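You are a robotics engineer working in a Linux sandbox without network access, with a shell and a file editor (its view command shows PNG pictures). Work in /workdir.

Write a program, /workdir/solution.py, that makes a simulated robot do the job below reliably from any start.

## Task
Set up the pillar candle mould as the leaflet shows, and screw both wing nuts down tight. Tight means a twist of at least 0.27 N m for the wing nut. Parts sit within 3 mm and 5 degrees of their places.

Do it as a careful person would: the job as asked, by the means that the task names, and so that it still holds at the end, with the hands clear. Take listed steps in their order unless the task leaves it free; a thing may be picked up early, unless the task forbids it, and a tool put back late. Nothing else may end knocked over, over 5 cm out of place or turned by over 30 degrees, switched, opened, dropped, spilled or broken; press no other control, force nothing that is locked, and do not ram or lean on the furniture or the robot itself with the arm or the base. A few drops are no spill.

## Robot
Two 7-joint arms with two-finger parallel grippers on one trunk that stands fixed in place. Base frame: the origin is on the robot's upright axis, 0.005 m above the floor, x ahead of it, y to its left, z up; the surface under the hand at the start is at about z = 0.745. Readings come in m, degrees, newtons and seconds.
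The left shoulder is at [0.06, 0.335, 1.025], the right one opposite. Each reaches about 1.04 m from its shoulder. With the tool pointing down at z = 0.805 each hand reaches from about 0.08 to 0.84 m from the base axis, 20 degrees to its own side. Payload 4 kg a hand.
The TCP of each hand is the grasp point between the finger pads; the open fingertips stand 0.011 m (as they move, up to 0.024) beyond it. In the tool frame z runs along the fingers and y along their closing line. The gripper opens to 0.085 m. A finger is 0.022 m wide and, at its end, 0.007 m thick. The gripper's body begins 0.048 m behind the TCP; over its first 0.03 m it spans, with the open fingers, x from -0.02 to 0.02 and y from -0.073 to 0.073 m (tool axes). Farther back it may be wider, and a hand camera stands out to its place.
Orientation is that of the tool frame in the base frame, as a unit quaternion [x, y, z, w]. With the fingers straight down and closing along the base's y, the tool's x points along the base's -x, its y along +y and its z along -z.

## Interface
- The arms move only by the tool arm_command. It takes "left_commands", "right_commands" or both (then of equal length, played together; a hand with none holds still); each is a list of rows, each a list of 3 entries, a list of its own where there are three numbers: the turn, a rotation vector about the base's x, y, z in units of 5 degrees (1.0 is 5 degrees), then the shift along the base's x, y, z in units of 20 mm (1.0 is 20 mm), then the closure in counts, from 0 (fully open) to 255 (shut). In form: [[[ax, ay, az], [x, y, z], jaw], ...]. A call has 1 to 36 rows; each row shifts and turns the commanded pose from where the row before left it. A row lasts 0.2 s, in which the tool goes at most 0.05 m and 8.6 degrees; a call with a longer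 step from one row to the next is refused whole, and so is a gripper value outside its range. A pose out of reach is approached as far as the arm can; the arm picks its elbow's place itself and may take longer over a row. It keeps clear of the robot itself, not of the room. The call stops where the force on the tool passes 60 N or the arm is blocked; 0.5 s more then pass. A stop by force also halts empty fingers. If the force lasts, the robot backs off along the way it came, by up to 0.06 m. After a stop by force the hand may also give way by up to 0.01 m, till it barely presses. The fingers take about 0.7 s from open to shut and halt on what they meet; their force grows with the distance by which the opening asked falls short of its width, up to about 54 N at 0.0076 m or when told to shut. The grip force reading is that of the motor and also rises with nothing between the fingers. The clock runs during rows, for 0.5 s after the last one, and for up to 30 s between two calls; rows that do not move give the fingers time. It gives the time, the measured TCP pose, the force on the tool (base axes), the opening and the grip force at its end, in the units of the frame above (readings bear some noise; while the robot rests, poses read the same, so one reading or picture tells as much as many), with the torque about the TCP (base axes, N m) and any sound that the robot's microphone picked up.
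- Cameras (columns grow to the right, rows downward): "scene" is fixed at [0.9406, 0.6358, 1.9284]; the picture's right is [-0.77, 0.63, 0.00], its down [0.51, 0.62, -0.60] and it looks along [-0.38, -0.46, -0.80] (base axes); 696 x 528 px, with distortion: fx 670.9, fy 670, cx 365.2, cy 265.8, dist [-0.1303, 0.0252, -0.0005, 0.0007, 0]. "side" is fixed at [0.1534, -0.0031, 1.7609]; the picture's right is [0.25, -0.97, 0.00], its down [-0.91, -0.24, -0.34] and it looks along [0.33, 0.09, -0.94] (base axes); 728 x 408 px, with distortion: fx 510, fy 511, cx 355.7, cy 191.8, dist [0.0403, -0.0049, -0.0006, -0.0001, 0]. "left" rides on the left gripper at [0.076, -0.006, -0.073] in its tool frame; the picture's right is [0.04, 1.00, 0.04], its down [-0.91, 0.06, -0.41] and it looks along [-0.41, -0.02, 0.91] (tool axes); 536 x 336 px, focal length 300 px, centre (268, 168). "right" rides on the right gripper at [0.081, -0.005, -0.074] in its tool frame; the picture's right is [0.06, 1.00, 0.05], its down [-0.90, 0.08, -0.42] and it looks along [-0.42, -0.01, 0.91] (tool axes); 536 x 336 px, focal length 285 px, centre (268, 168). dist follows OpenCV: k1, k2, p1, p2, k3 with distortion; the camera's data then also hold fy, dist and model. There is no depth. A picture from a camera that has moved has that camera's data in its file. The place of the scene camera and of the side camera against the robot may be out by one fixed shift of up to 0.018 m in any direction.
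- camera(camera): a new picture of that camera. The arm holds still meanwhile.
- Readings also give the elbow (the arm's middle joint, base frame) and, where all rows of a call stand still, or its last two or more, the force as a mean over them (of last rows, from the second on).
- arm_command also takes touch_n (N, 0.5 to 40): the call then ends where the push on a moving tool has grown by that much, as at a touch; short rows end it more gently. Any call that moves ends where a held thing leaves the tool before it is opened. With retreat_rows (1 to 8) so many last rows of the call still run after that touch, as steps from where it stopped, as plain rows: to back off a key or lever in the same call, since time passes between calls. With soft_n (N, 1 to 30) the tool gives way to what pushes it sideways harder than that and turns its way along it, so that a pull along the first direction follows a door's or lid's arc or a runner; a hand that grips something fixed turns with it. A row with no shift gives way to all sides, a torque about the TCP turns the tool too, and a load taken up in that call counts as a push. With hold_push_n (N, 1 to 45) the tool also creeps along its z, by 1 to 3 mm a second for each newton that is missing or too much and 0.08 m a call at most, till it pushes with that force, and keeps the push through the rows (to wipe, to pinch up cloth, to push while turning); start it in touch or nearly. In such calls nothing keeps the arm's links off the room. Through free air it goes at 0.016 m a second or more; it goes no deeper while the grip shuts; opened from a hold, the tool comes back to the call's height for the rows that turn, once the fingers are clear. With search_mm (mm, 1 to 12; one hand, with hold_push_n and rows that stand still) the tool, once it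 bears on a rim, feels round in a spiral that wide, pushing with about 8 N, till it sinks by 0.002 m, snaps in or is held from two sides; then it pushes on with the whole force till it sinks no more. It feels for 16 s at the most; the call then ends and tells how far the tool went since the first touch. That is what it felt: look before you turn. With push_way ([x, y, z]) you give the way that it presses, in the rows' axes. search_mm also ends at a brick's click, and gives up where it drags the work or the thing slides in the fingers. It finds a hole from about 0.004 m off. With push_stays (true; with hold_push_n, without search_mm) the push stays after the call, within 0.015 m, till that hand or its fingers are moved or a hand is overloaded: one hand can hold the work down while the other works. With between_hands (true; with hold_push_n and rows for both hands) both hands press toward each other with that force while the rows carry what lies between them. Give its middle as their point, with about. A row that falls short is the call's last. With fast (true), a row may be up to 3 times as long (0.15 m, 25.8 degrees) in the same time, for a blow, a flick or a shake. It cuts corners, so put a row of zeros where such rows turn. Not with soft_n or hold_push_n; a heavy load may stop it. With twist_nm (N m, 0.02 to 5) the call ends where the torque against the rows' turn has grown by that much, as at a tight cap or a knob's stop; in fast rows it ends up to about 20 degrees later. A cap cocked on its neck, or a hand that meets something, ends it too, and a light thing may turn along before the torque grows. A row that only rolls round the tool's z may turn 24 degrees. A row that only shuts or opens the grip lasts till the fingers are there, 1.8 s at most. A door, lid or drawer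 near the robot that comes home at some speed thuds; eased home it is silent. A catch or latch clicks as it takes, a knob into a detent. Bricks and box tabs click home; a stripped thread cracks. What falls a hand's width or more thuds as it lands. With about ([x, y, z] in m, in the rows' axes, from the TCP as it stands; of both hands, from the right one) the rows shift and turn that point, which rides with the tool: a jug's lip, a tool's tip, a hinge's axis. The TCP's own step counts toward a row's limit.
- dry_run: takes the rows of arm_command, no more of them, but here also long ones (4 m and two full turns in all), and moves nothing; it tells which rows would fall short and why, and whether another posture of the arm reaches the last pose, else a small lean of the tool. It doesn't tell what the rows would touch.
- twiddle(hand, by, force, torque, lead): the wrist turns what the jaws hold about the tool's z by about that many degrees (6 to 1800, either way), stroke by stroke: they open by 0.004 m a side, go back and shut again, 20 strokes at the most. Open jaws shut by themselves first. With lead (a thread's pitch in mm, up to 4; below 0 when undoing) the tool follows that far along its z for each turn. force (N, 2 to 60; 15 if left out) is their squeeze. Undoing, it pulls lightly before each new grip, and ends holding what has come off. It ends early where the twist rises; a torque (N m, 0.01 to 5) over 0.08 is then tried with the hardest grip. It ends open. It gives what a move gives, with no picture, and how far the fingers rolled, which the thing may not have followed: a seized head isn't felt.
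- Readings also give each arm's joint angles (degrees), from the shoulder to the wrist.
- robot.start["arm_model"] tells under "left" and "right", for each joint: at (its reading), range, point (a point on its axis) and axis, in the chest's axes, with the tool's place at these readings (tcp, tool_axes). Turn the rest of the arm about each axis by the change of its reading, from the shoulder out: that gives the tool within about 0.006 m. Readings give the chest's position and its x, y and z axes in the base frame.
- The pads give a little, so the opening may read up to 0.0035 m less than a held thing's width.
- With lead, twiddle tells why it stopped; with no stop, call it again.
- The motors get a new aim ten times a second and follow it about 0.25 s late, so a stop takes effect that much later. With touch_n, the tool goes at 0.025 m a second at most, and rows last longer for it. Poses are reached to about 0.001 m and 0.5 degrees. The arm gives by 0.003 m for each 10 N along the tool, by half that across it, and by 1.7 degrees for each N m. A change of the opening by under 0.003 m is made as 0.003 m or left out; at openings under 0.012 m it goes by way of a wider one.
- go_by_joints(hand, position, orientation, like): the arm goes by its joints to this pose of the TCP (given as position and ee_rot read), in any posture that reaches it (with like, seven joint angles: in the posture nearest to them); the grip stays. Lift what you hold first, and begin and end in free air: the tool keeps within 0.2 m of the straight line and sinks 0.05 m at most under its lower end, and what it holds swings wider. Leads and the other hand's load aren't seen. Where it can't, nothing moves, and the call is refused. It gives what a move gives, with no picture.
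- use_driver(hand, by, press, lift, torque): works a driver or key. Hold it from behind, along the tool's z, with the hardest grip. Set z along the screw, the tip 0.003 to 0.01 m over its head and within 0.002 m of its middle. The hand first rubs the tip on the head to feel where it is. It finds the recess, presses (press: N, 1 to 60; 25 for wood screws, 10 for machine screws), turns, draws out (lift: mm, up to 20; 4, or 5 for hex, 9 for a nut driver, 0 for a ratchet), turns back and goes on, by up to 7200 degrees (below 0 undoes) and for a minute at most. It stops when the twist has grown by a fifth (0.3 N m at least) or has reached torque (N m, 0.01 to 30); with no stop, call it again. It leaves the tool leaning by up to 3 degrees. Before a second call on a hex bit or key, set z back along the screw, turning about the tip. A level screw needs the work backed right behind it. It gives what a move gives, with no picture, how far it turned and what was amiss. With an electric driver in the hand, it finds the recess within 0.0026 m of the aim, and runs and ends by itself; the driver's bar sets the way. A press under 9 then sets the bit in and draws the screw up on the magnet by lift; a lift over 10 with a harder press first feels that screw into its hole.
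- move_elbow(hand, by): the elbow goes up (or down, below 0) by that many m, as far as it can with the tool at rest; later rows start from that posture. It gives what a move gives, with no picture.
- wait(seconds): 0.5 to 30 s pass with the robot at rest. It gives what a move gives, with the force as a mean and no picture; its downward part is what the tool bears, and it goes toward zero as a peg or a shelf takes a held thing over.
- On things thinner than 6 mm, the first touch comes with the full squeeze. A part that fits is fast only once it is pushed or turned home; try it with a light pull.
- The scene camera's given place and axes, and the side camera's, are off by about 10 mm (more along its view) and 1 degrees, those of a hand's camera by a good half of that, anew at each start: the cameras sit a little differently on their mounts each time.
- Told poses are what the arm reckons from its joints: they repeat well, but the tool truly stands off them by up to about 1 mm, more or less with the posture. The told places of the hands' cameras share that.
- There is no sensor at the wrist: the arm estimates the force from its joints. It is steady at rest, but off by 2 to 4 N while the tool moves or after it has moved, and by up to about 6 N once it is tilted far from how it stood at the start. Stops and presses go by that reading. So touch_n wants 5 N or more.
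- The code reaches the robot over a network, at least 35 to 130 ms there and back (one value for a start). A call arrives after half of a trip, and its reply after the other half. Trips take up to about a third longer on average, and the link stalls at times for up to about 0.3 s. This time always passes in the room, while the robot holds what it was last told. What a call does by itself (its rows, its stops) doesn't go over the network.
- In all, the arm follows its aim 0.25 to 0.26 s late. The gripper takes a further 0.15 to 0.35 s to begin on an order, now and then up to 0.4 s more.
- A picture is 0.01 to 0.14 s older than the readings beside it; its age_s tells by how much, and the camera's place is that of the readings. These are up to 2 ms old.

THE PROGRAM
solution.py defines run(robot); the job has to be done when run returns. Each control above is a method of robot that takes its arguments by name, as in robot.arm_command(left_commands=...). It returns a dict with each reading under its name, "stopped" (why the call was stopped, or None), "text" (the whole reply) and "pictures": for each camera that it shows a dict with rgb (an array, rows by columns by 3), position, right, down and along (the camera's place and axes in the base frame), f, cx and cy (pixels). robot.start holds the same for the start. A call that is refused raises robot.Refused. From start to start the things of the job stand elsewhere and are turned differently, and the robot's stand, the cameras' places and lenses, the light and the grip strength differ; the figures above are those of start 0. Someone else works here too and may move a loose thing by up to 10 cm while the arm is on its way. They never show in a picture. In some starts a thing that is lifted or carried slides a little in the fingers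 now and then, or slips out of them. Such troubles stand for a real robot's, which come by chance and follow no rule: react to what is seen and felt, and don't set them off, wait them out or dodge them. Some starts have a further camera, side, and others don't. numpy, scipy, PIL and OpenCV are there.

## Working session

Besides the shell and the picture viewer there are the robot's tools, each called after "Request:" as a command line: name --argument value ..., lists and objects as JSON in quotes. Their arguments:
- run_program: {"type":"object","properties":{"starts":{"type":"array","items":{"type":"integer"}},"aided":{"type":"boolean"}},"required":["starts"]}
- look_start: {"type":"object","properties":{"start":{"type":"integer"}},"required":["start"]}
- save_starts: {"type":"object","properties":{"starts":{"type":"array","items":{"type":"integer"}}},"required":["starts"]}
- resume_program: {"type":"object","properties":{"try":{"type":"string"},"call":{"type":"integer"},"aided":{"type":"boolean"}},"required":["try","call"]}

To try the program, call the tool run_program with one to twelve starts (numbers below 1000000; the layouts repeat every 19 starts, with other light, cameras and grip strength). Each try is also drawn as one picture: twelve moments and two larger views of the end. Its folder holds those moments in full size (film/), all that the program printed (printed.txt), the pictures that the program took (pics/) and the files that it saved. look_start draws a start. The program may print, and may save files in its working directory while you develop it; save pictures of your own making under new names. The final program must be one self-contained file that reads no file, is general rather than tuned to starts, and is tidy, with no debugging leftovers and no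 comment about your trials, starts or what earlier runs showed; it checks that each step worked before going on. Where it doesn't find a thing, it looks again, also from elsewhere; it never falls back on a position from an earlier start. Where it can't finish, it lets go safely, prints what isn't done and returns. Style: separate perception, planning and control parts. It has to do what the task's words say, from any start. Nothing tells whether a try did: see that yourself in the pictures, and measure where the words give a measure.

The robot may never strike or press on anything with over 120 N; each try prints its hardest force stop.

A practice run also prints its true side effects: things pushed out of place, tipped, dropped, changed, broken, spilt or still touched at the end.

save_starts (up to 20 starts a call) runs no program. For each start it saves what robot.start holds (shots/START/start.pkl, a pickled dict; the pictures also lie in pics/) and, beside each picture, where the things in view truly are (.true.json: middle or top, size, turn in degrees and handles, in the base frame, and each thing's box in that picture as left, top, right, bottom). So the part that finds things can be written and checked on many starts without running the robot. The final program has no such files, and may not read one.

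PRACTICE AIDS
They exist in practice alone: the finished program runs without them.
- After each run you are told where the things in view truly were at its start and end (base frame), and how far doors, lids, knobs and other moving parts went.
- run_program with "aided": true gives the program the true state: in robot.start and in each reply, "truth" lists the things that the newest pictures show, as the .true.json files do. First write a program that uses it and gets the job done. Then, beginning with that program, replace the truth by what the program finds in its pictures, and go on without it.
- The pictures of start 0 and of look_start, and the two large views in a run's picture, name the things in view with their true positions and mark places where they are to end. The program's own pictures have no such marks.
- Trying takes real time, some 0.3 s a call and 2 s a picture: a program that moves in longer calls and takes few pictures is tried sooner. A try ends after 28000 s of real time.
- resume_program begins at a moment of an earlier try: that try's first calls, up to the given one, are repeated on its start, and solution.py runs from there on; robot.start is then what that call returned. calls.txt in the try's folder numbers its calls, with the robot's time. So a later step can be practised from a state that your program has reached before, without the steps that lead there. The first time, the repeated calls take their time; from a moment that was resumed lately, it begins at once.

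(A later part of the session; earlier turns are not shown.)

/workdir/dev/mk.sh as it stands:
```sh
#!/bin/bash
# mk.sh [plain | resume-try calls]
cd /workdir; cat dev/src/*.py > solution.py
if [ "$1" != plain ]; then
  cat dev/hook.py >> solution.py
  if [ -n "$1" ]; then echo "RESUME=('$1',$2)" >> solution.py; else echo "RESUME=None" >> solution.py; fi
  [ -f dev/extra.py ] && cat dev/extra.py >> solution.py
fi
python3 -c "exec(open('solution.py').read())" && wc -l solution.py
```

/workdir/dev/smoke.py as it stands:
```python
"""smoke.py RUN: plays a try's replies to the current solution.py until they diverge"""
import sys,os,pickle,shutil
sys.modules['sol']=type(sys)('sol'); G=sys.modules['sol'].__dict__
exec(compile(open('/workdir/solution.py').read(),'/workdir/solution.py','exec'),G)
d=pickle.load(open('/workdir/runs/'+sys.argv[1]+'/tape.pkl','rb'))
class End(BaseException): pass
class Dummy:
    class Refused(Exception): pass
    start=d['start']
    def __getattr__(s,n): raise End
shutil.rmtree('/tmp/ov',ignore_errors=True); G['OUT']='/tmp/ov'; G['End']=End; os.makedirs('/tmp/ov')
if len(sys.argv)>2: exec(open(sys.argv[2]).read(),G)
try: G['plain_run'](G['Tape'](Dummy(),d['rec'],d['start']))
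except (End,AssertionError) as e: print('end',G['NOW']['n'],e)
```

```bash
cd /workdir && cat dev/src/f2_grasps.py dev/src/g_arm.py dev/src/h1_crew.py
```

```text
GAP = 5 * MM


@dataclass
class Grasp:
    """The tool's pose in the part's frame, the part's width there and how far back the fingers are clear of it."""
    tool: np.ndarray
    width: float
    standoff: float
    rough: bool

    @property
    def opening(self):
        return self.width + 2 * GAP

    def fits(self, width):
        """Whether fingers that have halted at this width hold the part."""
        return width > 2 * MM and (self.rough or abs(width - self.width) < 3.5 * MM)


class Grasps:
    """All grasps of one kind of part, as arrays. Those with the same attitude differ only by a few millimetres."""

    def __init__(self, kind, holds, rough=False):
        mm, rows = kind.scale * MM, []
        for attitude, (hold, side, angle) in enumerate(itertools.product(holds, (1, -1), np.arange(0, 360, 7.5))):
            frame = shift(np.array(hold.point) * mm) @ turn(hold.closing, angle) @ swing(Y, side * hold.closing)
            tip = fingertip(hold.width * mm)
            for rank, depth in enumerate(hold.depths):
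                for offset in (0, *hold.offsets, *np.negative(hold.offsets)):
                    rows.append((frame @ shift([offset * MM, 0, depth * mm - tip]), hold.width * mm,
                                 hold.cost + rank + abs(offset) / 8, attitude))
        self.kind, self.rough = kind, rough
        self.tools, self.widths, self.costs, self.attitudes = map(np.array, zip(*rows))

    def __getitem__(self, index):
        tool, width = self.tools[index], self.widths[index]
        nearest = apply(inverse(tool), self.kind.shape.skin)[:, 2].min()
        return Grasp(tool, width, min(fingertip(width) - nearest + 12 * MM, 0.06), self.rough)

    def above(self, pose, level):
        """Which grasps of the part at this pose keep the hand over the level."""
        up, height = np.split(pose[2] @ self.tools, [3], axis=1)
        tips = (height[:, 0] + up[:, 2] * fingertip(self.widths) - abs(up[:, 0]) * 11 * MM
                - abs(up[:, 1]) * self.widths / 2)
        palm = (height + up @ np.vstack(PALM.corners).T).min(axis=1)
        return (tips > level - 0.5 * MM) & (palm > level + 5 * MM)


def pinches(kind, pose):
    """Rough holds all round the part as it lies, which serve to take it out of a tight place."""
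    skin = kind.shape.skin / (kind.scale * MM)
    centre = skin.mean(axis=0)
    depth = -((skin - centre) @ pose[2, :3]).min()
    for way in range(0, 180, 9):
        closing = heading(way) @ pose[:3, :3]
        across = (skin - centre) @ closing
        yield Hold(centre + closing * (across.min() + across.max()) / 2, closing, np.ptp(across),
                   (depth - 1.5, depth / 2, 0), (4, 8))


class Stop:
    """A pose in which a part is picked up or let go, with the cost of each grasp there for each arm.

    Let go, the part comes to rest at the stop called then, or in the seat with the given number.
    """

    def __init__(self, grasps, pose, arms, bodies, seat=None, toll=0.0, most_lean=80):
        self.grasps, self.pose, self.bodies, self.seat, self.toll = grasps, pose, bodies, seat, toll
        self.then, self.checked, kind = self, set(), grasps.kind
        lean = np.degrees(np.arccos(np.clip(-grasps.tools[:, :3, 2] @ pose[2, :3], -1, 1)))
        if seat is None:
            fitting = (lean < most_lean) & grasps.above(pose, apply(pose, kind.shape.skin)[:, 2].min())
            costs, lift = (lean / 35) ** 2, 0.03
        else:
            fitting = (lean < 1) & (grasps.costs == 0) if kind.screwed else lean < 25
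            costs, lift = (lean / 10) ** 2, kind.entry[2]
        self.costs = np.full((len(arms), len(lean)), np.inf, np.float32)
        if fitting.any():
            _, first, back = np.unique(grasps.attitudes[fitting], return_index=True, return_inverse=True)
            tools = pose @ grasps.tools[fitting][first]
            for row, arm in zip(self.costs, arms):
                comfort = arm.kinematics.solve(np.r_[tools, shift(Z * lift) @ tools])[1].reshape(2, -1).mean(axis=0)
                row[fitting] = (costs + grasps.costs / 2)[fitting] + comfort[back]

    def toll_from(self, source):
        return self.toll + apart(source.pose, self.pose)[1] / 120 * (self.seat is None)

    def check(self, index):
        """Adds what the things around make this grasp cost; tells whether that had been done before."""
        if index in self.checked:
            return True
        self.checked.add(index)
        grasp, part = self.grasps[index], self.grasps.kind.body(self.pose)
        tool = self.pose @ grasp.tool
        way = [tool @ shift(-Z * back) for back in np.linspace(0, grasp.standoff, 4)]
        grounds = [body for body in self.bodies if body.kind in GROUNDS]
        things = [body for body in self.bodies if body.kind not in GROUNDS]

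        def crowded(margin):
            """Only the ground may come nearer than the margin, and only from below."""
            hands = [(fingers(grasp.width), tool)] + [(fingers(grasp.opening), pose) for pose in way]
            return any(touches(shape, pose, things, margin)
                       or touches(shape, shift(Z * (margin + 0.6 * MM)) @ pose, grounds, margin) for shape, pose in hands)

        if any(touches(PALM, pose, self.bodies, 5 * MM) for pose in way[::3]):
            self.costs[:, self.grasps.attitudes == self.grasps.attitudes[index]] += 2
            self.costs[:, index] = np.inf
        elif (crowded(MM) or touches(PALM, tool, [part], 3 * MM)
              or any(touches(fingers(grasp.opening), pose, [part], 2 * MM) for pose in way)):
            self.costs[:, index] = np.inf
        else:
            self.costs[:, index] += 3 * crowded(2.5 * MM) + crowded(6 * MM) + touches(PALM, tool, things, 0.02)
        return False


@dataclass
class Transfer:
    """One move of a part: by which arm, with which grasp, and to which stop."""
    arm: object
    grasp: Grasp
    target: Stop


def best_transfer(source, target, arms):
    """The cheapest transfer between two stops and its cost, which is infinite if there is none."""
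    while True:
        costs = source.costs + target.costs
        arm, index = np.unravel_index(costs.argmin(), costs.shape)
        if np.isinf(costs[arm, index]) or (source.check(index) and target.check(index)):
            return Transfer(arms[arm], source.grasps[index], target), costs[arm, index] + target.toll_from(source)


def first_transfer(source, targets, arms):
    """The first of the cheapest chain of transfers from the source into a seat, by an A* search."""
    def expand(stop, spent, first):
        for target in targets:
            bound = spent + (stop.costs + target.costs).min() + target.toll_from(stop) + rest[target.then]
            heapq.heappush(queue, (bound, next(order), spent, stop, target, first))

    finish = np.min([target.costs for target in targets if target.seat is not None], axis=0)
    rest = {stop: 0 if stop.seat is not None else min((stop.costs + finish).min(), finish.min() + 15)
            for stop in targets}
    queue, order, reached = [], itertools.count(), set()
    expand(source, 0, None)
    while queue and np.isfinite(queue[0][0]):
        bound, _, spent, stop, target, first = heapq.heappop(queue)
        if target.then in reached:
            continue
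        transfer, cost = best_transfer(stop, target, arms)
        if spent + cost + rest[target.then] > bound + 0.01:
            heapq.heappush(queue, (spent + cost + rest[target.then], next(order), spent, stop, target, first))
        elif target.seat is not None:
            return first or transfer
        else:
            reached.add(target.then)
            expand(target.then, spent + cost, first or transfer)
    return None


class Planner:
    """Chooses the next transfer of one part. Tool poses like the shunned ones cost extra."""

    def __init__(self, scene, part, arms, shunned):
        self.scene, self.part, self.arms, self.shunned = scene, part, arms, shunned
        self.kind, self.bodies = scene.kit[part.kind], scene.obstacles(part)

    def plan(self):
        grasps = Grasps(self.kind, self.kind.holds)
        source, seats = self._stop(grasps, self.part.pose), self._seats(grasps)
        return (first_transfer(source, seats, self.arms)
                or first_transfer(source, seats + self._rests(grasps), self.arms) or self._pull_clear())

    def _stop(self, grasps, pose, **traits):
        stop = Stop(grasps, pose, self.arms, self.bodies, **traits)
        for tool in self.shunned:
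            if np.linalg.norm(tool[:3, 3] - pose[:3, 3]) < 2 * self.kind.shape.radius + 0.02:
                off = inverse(tool) @ pose @ grasps.tools - np.eye(4)
                stop.costs += 3 * (abs(off[:, :3]) < [0.15, 0.15, 0.15, 0.012]).all(axis=(1, 2))
        return stop

    def _seats(self, grasps):
        kind = self.kind
        turns = [turn(Z, yaw) for yaw in range(0, 360, 30)] if kind.screwed else kind.symmetries
        return [self._stop(grasps, self.scene.base.pose @ kind.seats[seat] @ same, seat=seat)
                for seat in self.scene.free_seats(kind) for same in turns]

    @cached_property
    def _spots(self):
        """A few level places with room for the part, near it and around the mould, each with its toll."""
        scene, part, table = self.scene, self.part, self.scene.table
        free = (ndimage.distance_transform_edt(table.top) * Plan.STEP > 0.04) & ~Plan.footprint(scene.things(part))
        room = sum(ndimage.distance_transform_edt(level & free) for level in (table.raised, table.bare & ~table.raised))
        room = np.minimum(room * Plan.STEP - part.shape.radius, 0.04)
        places = Plan.places(np.argwhere(room > 0.015)[::7])
        spots = np.c_[places, table.ground(places)]
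        tolls = 8 + 10 * np.linalg.norm(spots - part.middle, axis=1) - 60 * Plan.at(room, places)
        anchors = [part.middle, *(part.middle + ring(0.1, 0, 3)), *(scene.base.middle + ring(0.18, 0, 6)[1:])]
        chosen = {(40 * np.linalg.norm(places - anchor[:2], axis=1) + tolls).argmin() for anchor in anchors if len(spots)}
        return [(spots[i], tolls[i]) for i in sorted(chosen)]

    def _rests(self, grasps):
        """The stops at which the part may be put down on its way, to be turned over or gripped anew."""
        kind, stops = self.kind, []
        for (spot, toll), yaw, lie in itertools.product(self._spots, range(0, 360, 30), kind.lies[:2]):
            frame = shift(spot) @ turn(Z, yaw)
            rest = self._stop(grasps, frame @ kind.resting(lie), toll=toll)
            stops.append(rest)
            for share in (0.55, 1) if kind.slack and lie is kind.lies[0] else ():
                tilted = frame @ kind.resting(turn(X, share * kind.slack))
                stops.append(self._stop(grasps, tilted, toll=toll + 1.5 * share ** 2))
                stops[-1].then = rest
        return stops

    def _pull_clear(self):
        grasps = Grasps(self.kind, pinches(self.kind, self.part.pose), rough=True)
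        source, lying = self._stop(grasps, self.part.pose), self.kind.resting(pose_of(self.part.pose[:3, :3]))
        options = [best_transfer(source, self._stop(grasps, shift(spot) @ lying, toll=toll, most_lean=20), self.arms)
                   for spot, toll in self._spots]
        transfer, cost = min(options, key=lambda option: option[1], default=(None, np.inf))
        return transfer if np.isfinite(cost) else None


# ======================================================================
# Control: one arm with its gripper and camera
# ======================================================================

WIDE_OPEN = 0.085


class NoWay(Trouble):
    """The arm can't get to a pose."""


class Lost(Trouble):
    """A part is gone from the place where it was last known to be."""

    def __init__(self, text, place):
        super().__init__(text)
        self.place = place


class Arm:
    """aim is the tool pose last commanded, pose the measured one, load the body in the fingers."""

    def __init__(self, robot, side):
        self.robot, self.side = robot, side
        self.kinematics = Kinematics(robot.start["arm_model"][side], np.array(robot.start["chest position"]))
        self._read(robot.start)
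        self.aim, self.opening, self.load = self.pose, self.width, None
        self.mount = Belief(inverse(self.pose) @ camera_pose(robot.camera(camera=side)["pictures"][side]), 7, 0.7)

    def _read(self, reply):
        def reading(name):
            return np.array(reply[f"{self.side}_{name}"], float)

        self.pose = pose_of(Rotation.from_quat(reading("ee_rot")).as_matrix(), reading("position"))
        self.force, self.torque, self.joints = reading("ft_force"), reading("ft_torque"), reading("joint angles")
        self.width = float(reading("width"))

    def _note(self, reply, guarded=False):
        """Takes in a move's reply and tells whether the move was stopped, as only a guarded one may be."""
        self._read(reply)
        why = reply["stopped"] or ""
        if why:
            self.aim = self.pose
        if "left the tool" in why or (self.load and self.width < self.opening + 1.2 * MM):
            self.load = None
            raise Lost("the part left the fingers", self.pose[:3, 3])
        if why and not guarded:
            raise Trouble(why)
        return bool(why)

    def _play(self, steps, **guard):
        jaw = float(np.clip((85.2 - self.opening / MM) / 0.336, 0, 255))
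        rows = [[list(np.degrees(step[3:]) / 5), list(step[:3] / 0.02), jaw] for step in steps]
        return any(self._note(self.robot.arm_command(**{f"{self.side}_commands": rows[i:i + 36]}, **guard), bool(guard))
                   for i in range(0, len(rows), 36))

    def line(self, goal, pace=0.02, swing_pace=5.0, **guard):
        """Goes straight to the goal, by so much a row. Tells whether the guard ended the move early."""
        start, way = self.aim, goal[:3, 3] - self.aim[:3, 3]
        distance, angle = apart(start, goal)
        count = max(1, int(np.ceil(max(distance / pace, angle / swing_pace) - 1e-6)))
        self.aim = goal
        if self._play([np.r_[way, twist_of(goal @ inverse(start))[3:]] / count] * count, **guard):
            if "touch_n" in guard:
                self.aim = between(start, goal, (self.pose[:3, 3] - start[:3, 3]) @ way / (distance ** 2 + 1e-12))
            return True
        return False

    def move(self, goal, pace=0.02):
        """Goes straight through free air and makes sure that it arrived."""
        self.line(goal, pace)
        distance, angle = apart(self.pose, goal)
        if distance > 6 * MM or angle > 4:
            self.aim = self.pose
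            raise Trouble("the arm fell short of its aim")

    def jump(self, goal, joints):
        """Goes by the joints to a posture; a wide move that is refused is made in two halves."""
        try:
            reply = self.robot.go_by_joints(hand=self.side, position=list(goal[:3, 3]), like=list(joints),
                                            orientation=list(Rotation.from_matrix(goal[:3, :3]).as_quat()))
        except self.robot.Refused as refusal:
            if abs(joints - self.joints).max() < 50:
                raise NoWay(f"the arm finds no way: {refusal}") from None
            halfway = (joints + self.joints) / 2
            self.jump(self.kinematics.forward(halfway), halfway)
            self.jump(goal, joints)
        else:
            self.aim = goal
            self._note(reply)

    def feel(self, goal):
        """Goes gently toward the goal and stops at a touch, which it tells."""
        return self.line(goal, 5 * MM, touch_n=7)

    def follow(self, route, goal):
        first, last, joints = route
        if first is not self.aim:
            self.move(first, 0.012 if self.load else 0.03)
        self.jump(last, joints)
        if last is not goal and self.feel(goal):
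            self.move(shift(Z * 8 * MM) @ self.aim)

    def press(self, force):
        """Pushes down harder by about this force, by aiming lower, unless what it bears on gives way."""
        slack, height = self.force[2], self.pose[2, 3]
        for _ in range(5):
            missing = force - (self.force[2] - slack)
            if missing > 6 and self.pose[2, 3] > height - 5 * MM:
                self.line(shift(-Z * missing / 2800) @ self.aim, 4 * MM)

    def ease(self):
        """Ends a push."""
        if self.pose[2, 3] > self.aim[2, 3] + 0.5 * MM:
            self.line(shift(Z * (self.pose[2, 3] - self.aim[2, 3])) @ self.aim, 6 * MM)

    def grope(self):
        """Feels round for the opening on whose rim the load stands."""
        self._play([np.zeros(6)] * 2, hold_push_n=8, search_mm=4, push_way=[0, 0, -1])
        self.aim = self.pose

    @property
    def roll(self):
        return self.kinematics.roll_of(self.pose)

    def spin(self, degrees, pace, sink=0.0, **guard):
        """Turns the tool clockwise about its z while it sinks by so much. Tells whether the guard ended that."""
        count, axis = int(np.ceil(abs(degrees) / pace)), self.aim[:3, 2]
        self.aim = self.aim @ shift(Z * sink) @ turn(Z, degrees)
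        return self._play([np.r_[axis * sink, axis * np.radians(degrees)] / max(count, 1)] * count, **guard)

    def pause(self, rows=1):
        self._play([np.zeros(6)] * rows)

    def set_opening(self, opening):
        if abs(opening - self.opening) > MM:
            self.opening = float(np.clip(opening, 0, WIDE_OPEN))
            self.pause()

    def look(self):
        self.pause()
        return View(self.robot.camera(camera=self.side)["pictures"][self.side], self.mount, self.width)


CLEAR = 0.19
PARKED = [0, -25, 0, 110, 0, 90, 0]
SURVEY = [[0, -10, 0, 100, 0, 64, 0], [0, -10, 0, 100, 0, 46, 0], [35, -5, 0, 95, 0, 47, 0]]


class Crew:
    """Both arms, of which one moves over the table while the other is parked."""

    def __init__(self, robot):
        self.arms = [Arm(robot, side) for side in ("left", "right")]
        self.active, self.scene = None, None

    def take_posture(self, arm, joints):
        arm.jump(arm.kinematics.forward(joints), joints)

    def survey(self, swing_by):
        """Pictures of the whole table from high up."""
        views = []
        for arm in self.arms:
            self.take_posture(arm, PARKED)
        for arm in self.arms:
            for joints in SURVEY:
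                self.take_posture(arm, np.add(joints, [swing_by, 0, 0, 0, 0, 0, 3 * swing_by]))
                views.append(arm.look())
            self.take_posture(arm, PARKED)
        return views

    def rise(self, arm, above):
        """Lifts the tool to this height over the table, or as near to it as the arm reaches."""
        for lift in np.arange(self.scene.table.height + above - arm.aim[2, 3], 0.005, -0.02):
            goal = within_reach(arm.kinematics, shift(Z * lift) @ arm.aim)
            if goal is not None:
                arm.line(goal, 0.03)
                arm.aim = arm.pose
                return

    def park(self, arm):
        self.rise(arm, 0.29)
        self.take_posture(arm, PARKED)

    def use(self, arm):
        """Parks the arm that is out, unless it is this one."""
        if self.active not in (None, arm):
            self.park(self.active)
        self.active = arm

    def obstacles(self, arm, headroom=0.0):
        parked = [Body("hand", shape, Belief(other.kinematics.forward(PARKED)))
                  for other in self.arms if other is not arm for shape in (PALM, fingers(WIDE_OPEN))]
        return self.scene.obstacles(headroom=headroom) + parked

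    def hop(self, arm, goal, headroom=0.0):
        self.use(arm)
        goal = within_reach(arm.kinematics, goal)
        route = goal is not None and find_route(arm, goal, self.obstacles(arm, headroom))
        if not route:
            raise NoWay("there is no clear way")
        arm.follow(route, goal)

    def travel(self, arm, goal):
        """Goes to the goal directly or, failing that, by way of the parking place."""
        try:
            self.hop(arm, goal)
        except NoWay:
            self.park(arm)
            self.hop(arm, goal)

    def look_at(self, target, distance, slant, earlier, arms=None, headroom=0.0, **aim):
        """A picture of the target that differs from the earlier ones, by the handiest of the arms."""
        def handiness(arm):
            return np.linalg.norm(arm.kinematics.shoulder - target) - 0.15 * (arm is self.active)

        for arm in sorted(arms or self.arms, key=handiness):
            goals = viewpoints(arm, target, distance, slant, self.obstacles(arm, headroom), earlier, **aim)
            for goal in itertools.islice(goals, 8):
                with contextlib.suppress(NoWay):
                    self.hop(arm, goal, headroom)
                    return arm.look()
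        raise NoWay("no camera can get there")

    def look_over(self, target, count, distance=0.33, slant=20, arms=None):
        """Pictures of a place from several sides, taken from over all that may stand there."""
        views = []
        for _ in range(count):
            views.append(self.look_at(target, distance, slant, views, arms, TALLEST, asides=(0,)))
        return views

    def get_bearings(self):
        """Finds the base and the furniture, and calibrates both cameras."""
        views = []
        for swing_by in (0, 10, -10):
            views += self.survey(swing_by)
            base = find_base(views, TABLE_HEIGHT)
            if base:
                break
        else:
            raise Trouble("the mould's base is not to be seen")
        self.scene = scene = Scene(views, base)
        left, right = self.arms
        right.kinematics.elbow_room = 0.2
        left.kinematics.elbow_room = np.clip(scene.table.left_end - 0.05 - left.kinematics.shoulder[1], 0.055, 0.2)
        scene.measure([view for arm in (right, left) for view in self.look_over(base.middle, 4, 0.23, 30, [arm])])
        return scene
```

```bash
cd /workdir && export OMP_NUM_THREADS=1 OPENBLAS_NUM_THREADS=1 && dev/mk.sh && cat dev/hook.py && (timeout 550 python3 dev/smoke.py 023_start37 2>&1 | tail -20; head -40 /tmp/ov/log.txt)
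```

```text
2287 solution.py


# ---------------- development hook ----------------
import pickle,time,sys,os,traceback
np.set_printoptions(precision=1,suppress=True,linewidth=250)
NAME={'base':'mould base','half':'mould half','pin':'wick pin','band':'clamp band','bar':'top bar','nut':'wing nut'}
REC=[]; NOW={'clock':0,'truth':[],'n':0}; OVER=[]
def say(*a): log(f"#{NOW['n']} {NOW['clock']:.0f}s",' '.join(' '.join(str(x) for x in a).split()).replace('[ ','[').replace(' ]',']'))
import builtins
def log(*t):
    with open(OUT+'/log.txt','a') as f: f.write(' '.join(t)+'\n')
def print(*a):
    t=' '.join(map(str,a)); log(t)
    if 'in its seat' not in t: builtins.print(f"#{NOW['n']}",t[:200])
class Tape:
    def __init__(s,robot,past=(),start=None):
        s.robot,s.past=robot,list(past); s.start=start or robot.start; s.Refused=robot.Refused
    def __getattr__(s,name):
        def call(**k):
            if s.past:
                n,_,r=s.past.pop(0); assert n==name,f'tape diverges at {len(REC)}: {n} {name}'
            else:
                try: r=getattr(s.robot,name)(**k)
                except s.Refused as e: r=str(e)
            if not isinstance(r,str) and name!='camera': r={a:b for a,b in r.items() if a!='pictures'}
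            REC.append((name,k,r)); NOW['n']=len(REC)
            if isinstance(r,str): say('REFUSED',name,r[:150]); raise s.Refused(r)
            NOW['clock']=r.get('clock',NOW['clock'])
            if name=='camera': NOW['truth']=r.get('truth',[])
            odd=[f'{a}:{b}'[:170] for a,b in r.items() if 'reach' in a or a=='heard' or (a=='stopped' and b and 'asked' not in b)]
            if odd: say('!!',*odd)
            if 'search_mm' in k: say('GROPE',[l for l in r['text'].split('\n') if not l.startswith(('left','right','chest','clock','truth'))])
            return {a:b for a,b in r.items() if a!='truth'}
        return call
def err(body,pose=None):
    pose=body.pose if pose is None else pose; m=apply(pose,body.shape.middle); T=[t for t in NOW['truth'] if t['name']==NAME[body.kind]]
    if not T: return f'at {m/MM} t{tilt_of(pose):.0f}'
    t=min(T,key=lambda t:np.linalg.norm(t['centre']-m)); return f"err {(m-t['centre'])/MM} t{tilt_of(pose):.0f}/{t['tilt']}"
def overlay(views,bodies,others,tag):
    for v in views:
        px=[v.outline(b,others)[1] for b in bodies]; P=px[0] if len(px[0]) else np.array([[0,0],[535,335.]])
        c=(P.min(0)+P.max(0))/2; k=240/(np.ptp(P,axis=0).max()+40); M=np.c_[np.eye(2)*k,120-c*k]
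        im=cv2.warpAffine(np.ascontiguousarray(v.rgb[...,::-1]),M,(240,240),flags=cv2.INTER_CUBIC)
        for q,col in zip(px,[(0,255,0)]+[(0,200,255)]*9):
            for p in (q-c)*k+120: cv2.circle(im,(int(p[0]*16),int(p[1]*16)),7,col,-1,cv2.LINE_AA,4)
        cv2.putText(im,f"{NOW['n']} {tag}",(2,12),0,.42,(255,0,255),1); OVER.append(1); cv2.imwrite(f"{OUT}/{NOW['n']:04d}_{len(OVER):03d}_{tag.split()[0]}.jpg",im)
def spy(cls,name):
    def deco(f):
        old=getattr(cls,name); setattr(cls,name,lambda *a,**k:f(old,*a,**k))
    return deco
@spy(Scene,'take_stock')
def _(old,s,*a):
    n=len(s.loose); old(s,*a); say('stock',[f'{p.kind} {p.middle[:2]/MM} t{tilt_of(p.pose):.0f}' for p in s.loose[n:]])
@spy(Scene,'relocate')
def _(old,s,part,views):
    m,b=old(s,part,views); say('relocate',b.kind,f'{m:.2f}',len(views),'moved',(b.middle-part.middle)/MM,err(b)); overlay(views,[b],s.things(part),f'reloc {m:.2f}'); return m,b
@spy(Scene,'confirm')
def _(old,s,part,view,earlier):
    m=part.middle; r=old(s,part,view,earlier); say('confirm',r,f'{agreement([view],part,s.things()):.2f}',(part.middle-m)/MM,err(part)); overlay([view],[part],s.things(),'confirm'); return r
@spy(Scene,'follow_mould')
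def _(old,s,views,held=()):
    p=s.base.pose; r=old(s,views,held); t=twist_of(inverse(p)@s.base.pose)
    NOW['mould']=f"mould {r} {agreement(views,s.base,[*s.things(),*held]):.2f} {t[:3]/MM} {np.degrees(t[5]):.1f} {err(s.base).split(' t')[0]}"
    if held or not r: say(NOW['mould']); overlay(views,[*s.mould(),*held],[*s.things(),*held],'mould')
    return r
@spy(Scene,'follow_load')
def _(old,s,view,load):
    b=old(s,view,load); say('load',b.kind,f'{agreement([view],b,s.things()):.2f}',(b.middle-load.middle)/MM,np.degrees(twist_of(b.pose@inverse(load.pose))[3:]),err(b,view.pose_of(b))); overlay([view],[b],s.things(),'load'); return b
@spy(Scene,'follow_nut')
def _(old,s,view,seat,exp):
    p=old(s,view,seat,exp); b=s.kit['nut'].body(p); o=s.things(s.mounted['nut',seat])
    NOW['nut']=f"nut {agreement([view],b,o):.2f} {(p-exp)[:3,3]/MM} gap {(p[2,3]-s.bar_top())/MM:.1f} {err(b).split(' t')[0]}"; overlay([view],[b,s.base],o,'nut'); return p
@spy(Screwing,'_grip')
def _(old,s): n=len(REC); old(s); NOW['g']=len(REC),s.arm.pose,len(REC)-n,s.arm.width
@spy(Screwing,'_note_nut')
def _(old,s,pose):
    if 'g' in NOW:
        n,at,c,w=NOW.pop('g'); h=s.arm.side; say(f'stroke {s.arm.kinematics.roll_of(at):.0f}>{s.arm.roll:.0f}','RETRY'*(c>5),f'w{w/MM:.1f}>{s.arm.width/MM:.1f} sunk {(at-s.arm.pose)[2,3]/MM:.1f}',NOW['nut'],NOW['mould'].split(' err')[0].split(' at')[0],'|',' '.join(f"{r[h+'_ft_force'][2]:.0f}/{r[h+'_ft_torque'][2]:.2f}"+'S'*bool(r['stopped']) for _,_,r in REC[n:] if not isinstance(r,str)).replace('0.','.'))
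    old(s,pose)
@spy(Scene,'check_seat')
def _(old,s,part,views):
    k=s.kit[part.kind]; b=refit(views,k.body(part.pose,4,3),s.things(part)); off=min((apply(inverse(s.base.pose@q),b.middle)-k.shape.middle for q in k.seats),key=np.linalg.norm)
    a=agreement(views,b,s.things(part)); overlay(views,[b,s.base],s.things(part),f'seat {a:.2f}'); rest=[f'{m.kind} {agreement(views,m,s.things()):.2f}' for m in s.mounted.values()]
    r=old(s,part,views); say('seat',r,part.kind,f'{a:.2f}',off/MM,err(b),NOW['mould'],*rest); return r
@spy(Planner,'plan')
def _(old,s):
    t0=time.process_time(); T=old(s)
    if T: say('plan',T.arm.side,'rough'*T.grasp.rough,f"w{T.grasp.width/MM:.1f} lean {180-tilt_of(s.part.pose@T.grasp.tool):.0f}>{180-tilt_of(T.target.pose@T.grasp.tool):.0f} seat {T.target.seat} to",T.target.pose[:3,3]/MM,f"t{tilt_of(T.target.pose):.0f} {time.process_time()-t0:.0f}s")
    return T
@spy(Handler,'pick')
def _(old,s,views):
    try: old(s,views)
    finally: say('pick',f'w{s.arm.width/MM:.1f}',twist_of(inverse(s.part.pose@s.grasp.tool)@s.arm.pose)[:3]/MM)
@spy(Arm,'feel')
def _(old,s,goal):
    r=old(s,goal)
    if s.load and (r or sys._getframe(2).f_code.co_name!='follow'): say('feel',r,((s.pose-goal)@s.load.pose)[:3,3]/MM,'f',s.force)
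    elif r and sys._getframe(2).f_code.co_name!='_reach': say('touch',sys._getframe(2).f_code.co_name,(s.pose-goal)[:3,3]/MM)
    return r
OUT='ov'; plain_run=run
def run(robot):
    os.makedirs(OUT,exist_ok=True); past,start=(),None
    if RESUME: d=pickle.load(open(f'/workdir/runs/{RESUME[0]}/tape.pkl','rb')); past,start=d['rec'][:RESUME[1]],d['start']
    tape=Tape(robot,past,start)
    try: plain_run(tape)
    except Exception as e: log(traceback.format_exc()); print('CRASH',repr(e))
    finally:
        say('cpu',time.process_time())
        if OUT=='ov': pickle.dump(dict(start=tape.start,rec=REC),open('tape.pkl','wb'))
end 150 tape diverges at 150: arm_command go_by_joints
#50 87s stock ['band [451.4 -430.8] t89', 'bar [645.4 -312.1] t12', 'half [564.8 190.] t0', 'half [437.3 329.7] t0', 'pin [402.4 179.7] t0', 'nut [549.4 -332.8] t114', 'nut [521.8 -445.2] t94']
#56 116s relocate pin 0.84 2 moved [0.6 -0.1 -1.2] err [0. 0.7 -0.2] t0/0
#56 116s plan right w3.8 lean 0>0 seat 0 to [525.3 -13. 756.] t0 0s
#63 132s confirm True 0.83 [-0.5 0.3 0.3] err [-0.5 0.9 0.1] t0/0
#66 138s pick w3.6 [-0.2 0.1 1.]
#71 142s load pin 0.80 [-0.1 0.3 -0.2] [0.2 -0.6 0.] err [0.8 1.2 0.9] t1/0
#71 142s mould True 0.86 [-0.2 0.1 0.] -0.1 err [0. 0.9 -0.2]
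#73 145s feel False [0.2 -0. 4.7] f [0.1 -0.8 6.2]
#84 158s seat True pin 0.90 [-0.4 -0. 1.1] err [-0.1 1. 1.3] t0/0 mould True 0.74 [0.4 0.1 0.5] 0.2 err [0.2 1.3 0.3]
A pin is in its seat.
#92 170s relocate half 0.81 2 moved [1. -0.3 -1.] err [0.8 0.7 0.1] t0/0
#92 170s plan left w47.2 lean 0>0 seat 0 to [525.3 -12.4 760.3] t0 0s
#96 175s confirm True 0.61 [0. 0.1 0.2] err [0.9 0.9 0.3] t0/0
#99 181s pick w47.2 [-0. -0.2 0.6]
#104 198s load half 0.88 [0.6 -0. 0.] [0.2 0. 0.1] err [-0.2 0.9 0.2] t0/0
#104 198s mould True 0.67 [0.1 -0. -0.8] -0.0 err [0.2 1.4 -0.4]
#106 201s feel True [-0.5 -0.4 4.5] f [-1. -1.2 -1.8]
#116 212s seat True half 0.88 [0.2 0.2 0.4] err [0.1 1.3 0.] t0/0 mould True 0.77 [-0.3 0. -0.] -0.2 err [-0. 1.1 -0.5] pin 0.78
A half is in its seat.
#122 219s relocate half 0.60 2 moved [0.6 0.2 -0.8] err [-0.2 0.9 0.9] t0/0
#122 219s plan left w47.2 lean 0>0 seat 1 to [524.8 -13.1 759.5] t0 0s
#126 226s confirm True 0.76 [-0.4 -0.3 0.] err [-0.6 0.7 1.] t0/0
#129 231s pick w47.2 [0.3 -0.4 0.2]
#134 249s load half 0.67 [0.8 0.1 0.3] [0.1 -0.4 0.] err [0.9 0.4 0.2] t0/0
#134 249s mould True 0.75 [0.1 -0.7 0.7] -0.2 err [0.6 0.8 0.2]
#136 252s feel True [0.3 -0.4 4.2] f [-0.8 0.2 -1.5]
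#148 268s seat True half 0.85 [-0.1 0.2 0.5] err [0.4 1. 0.7] t0/0 mould True 0.72 [-0.1 0.4 -0.1] 0.4 err [0.2 0.9 0.1] pin 0.76 half 0.89
A half is in its seat.
```

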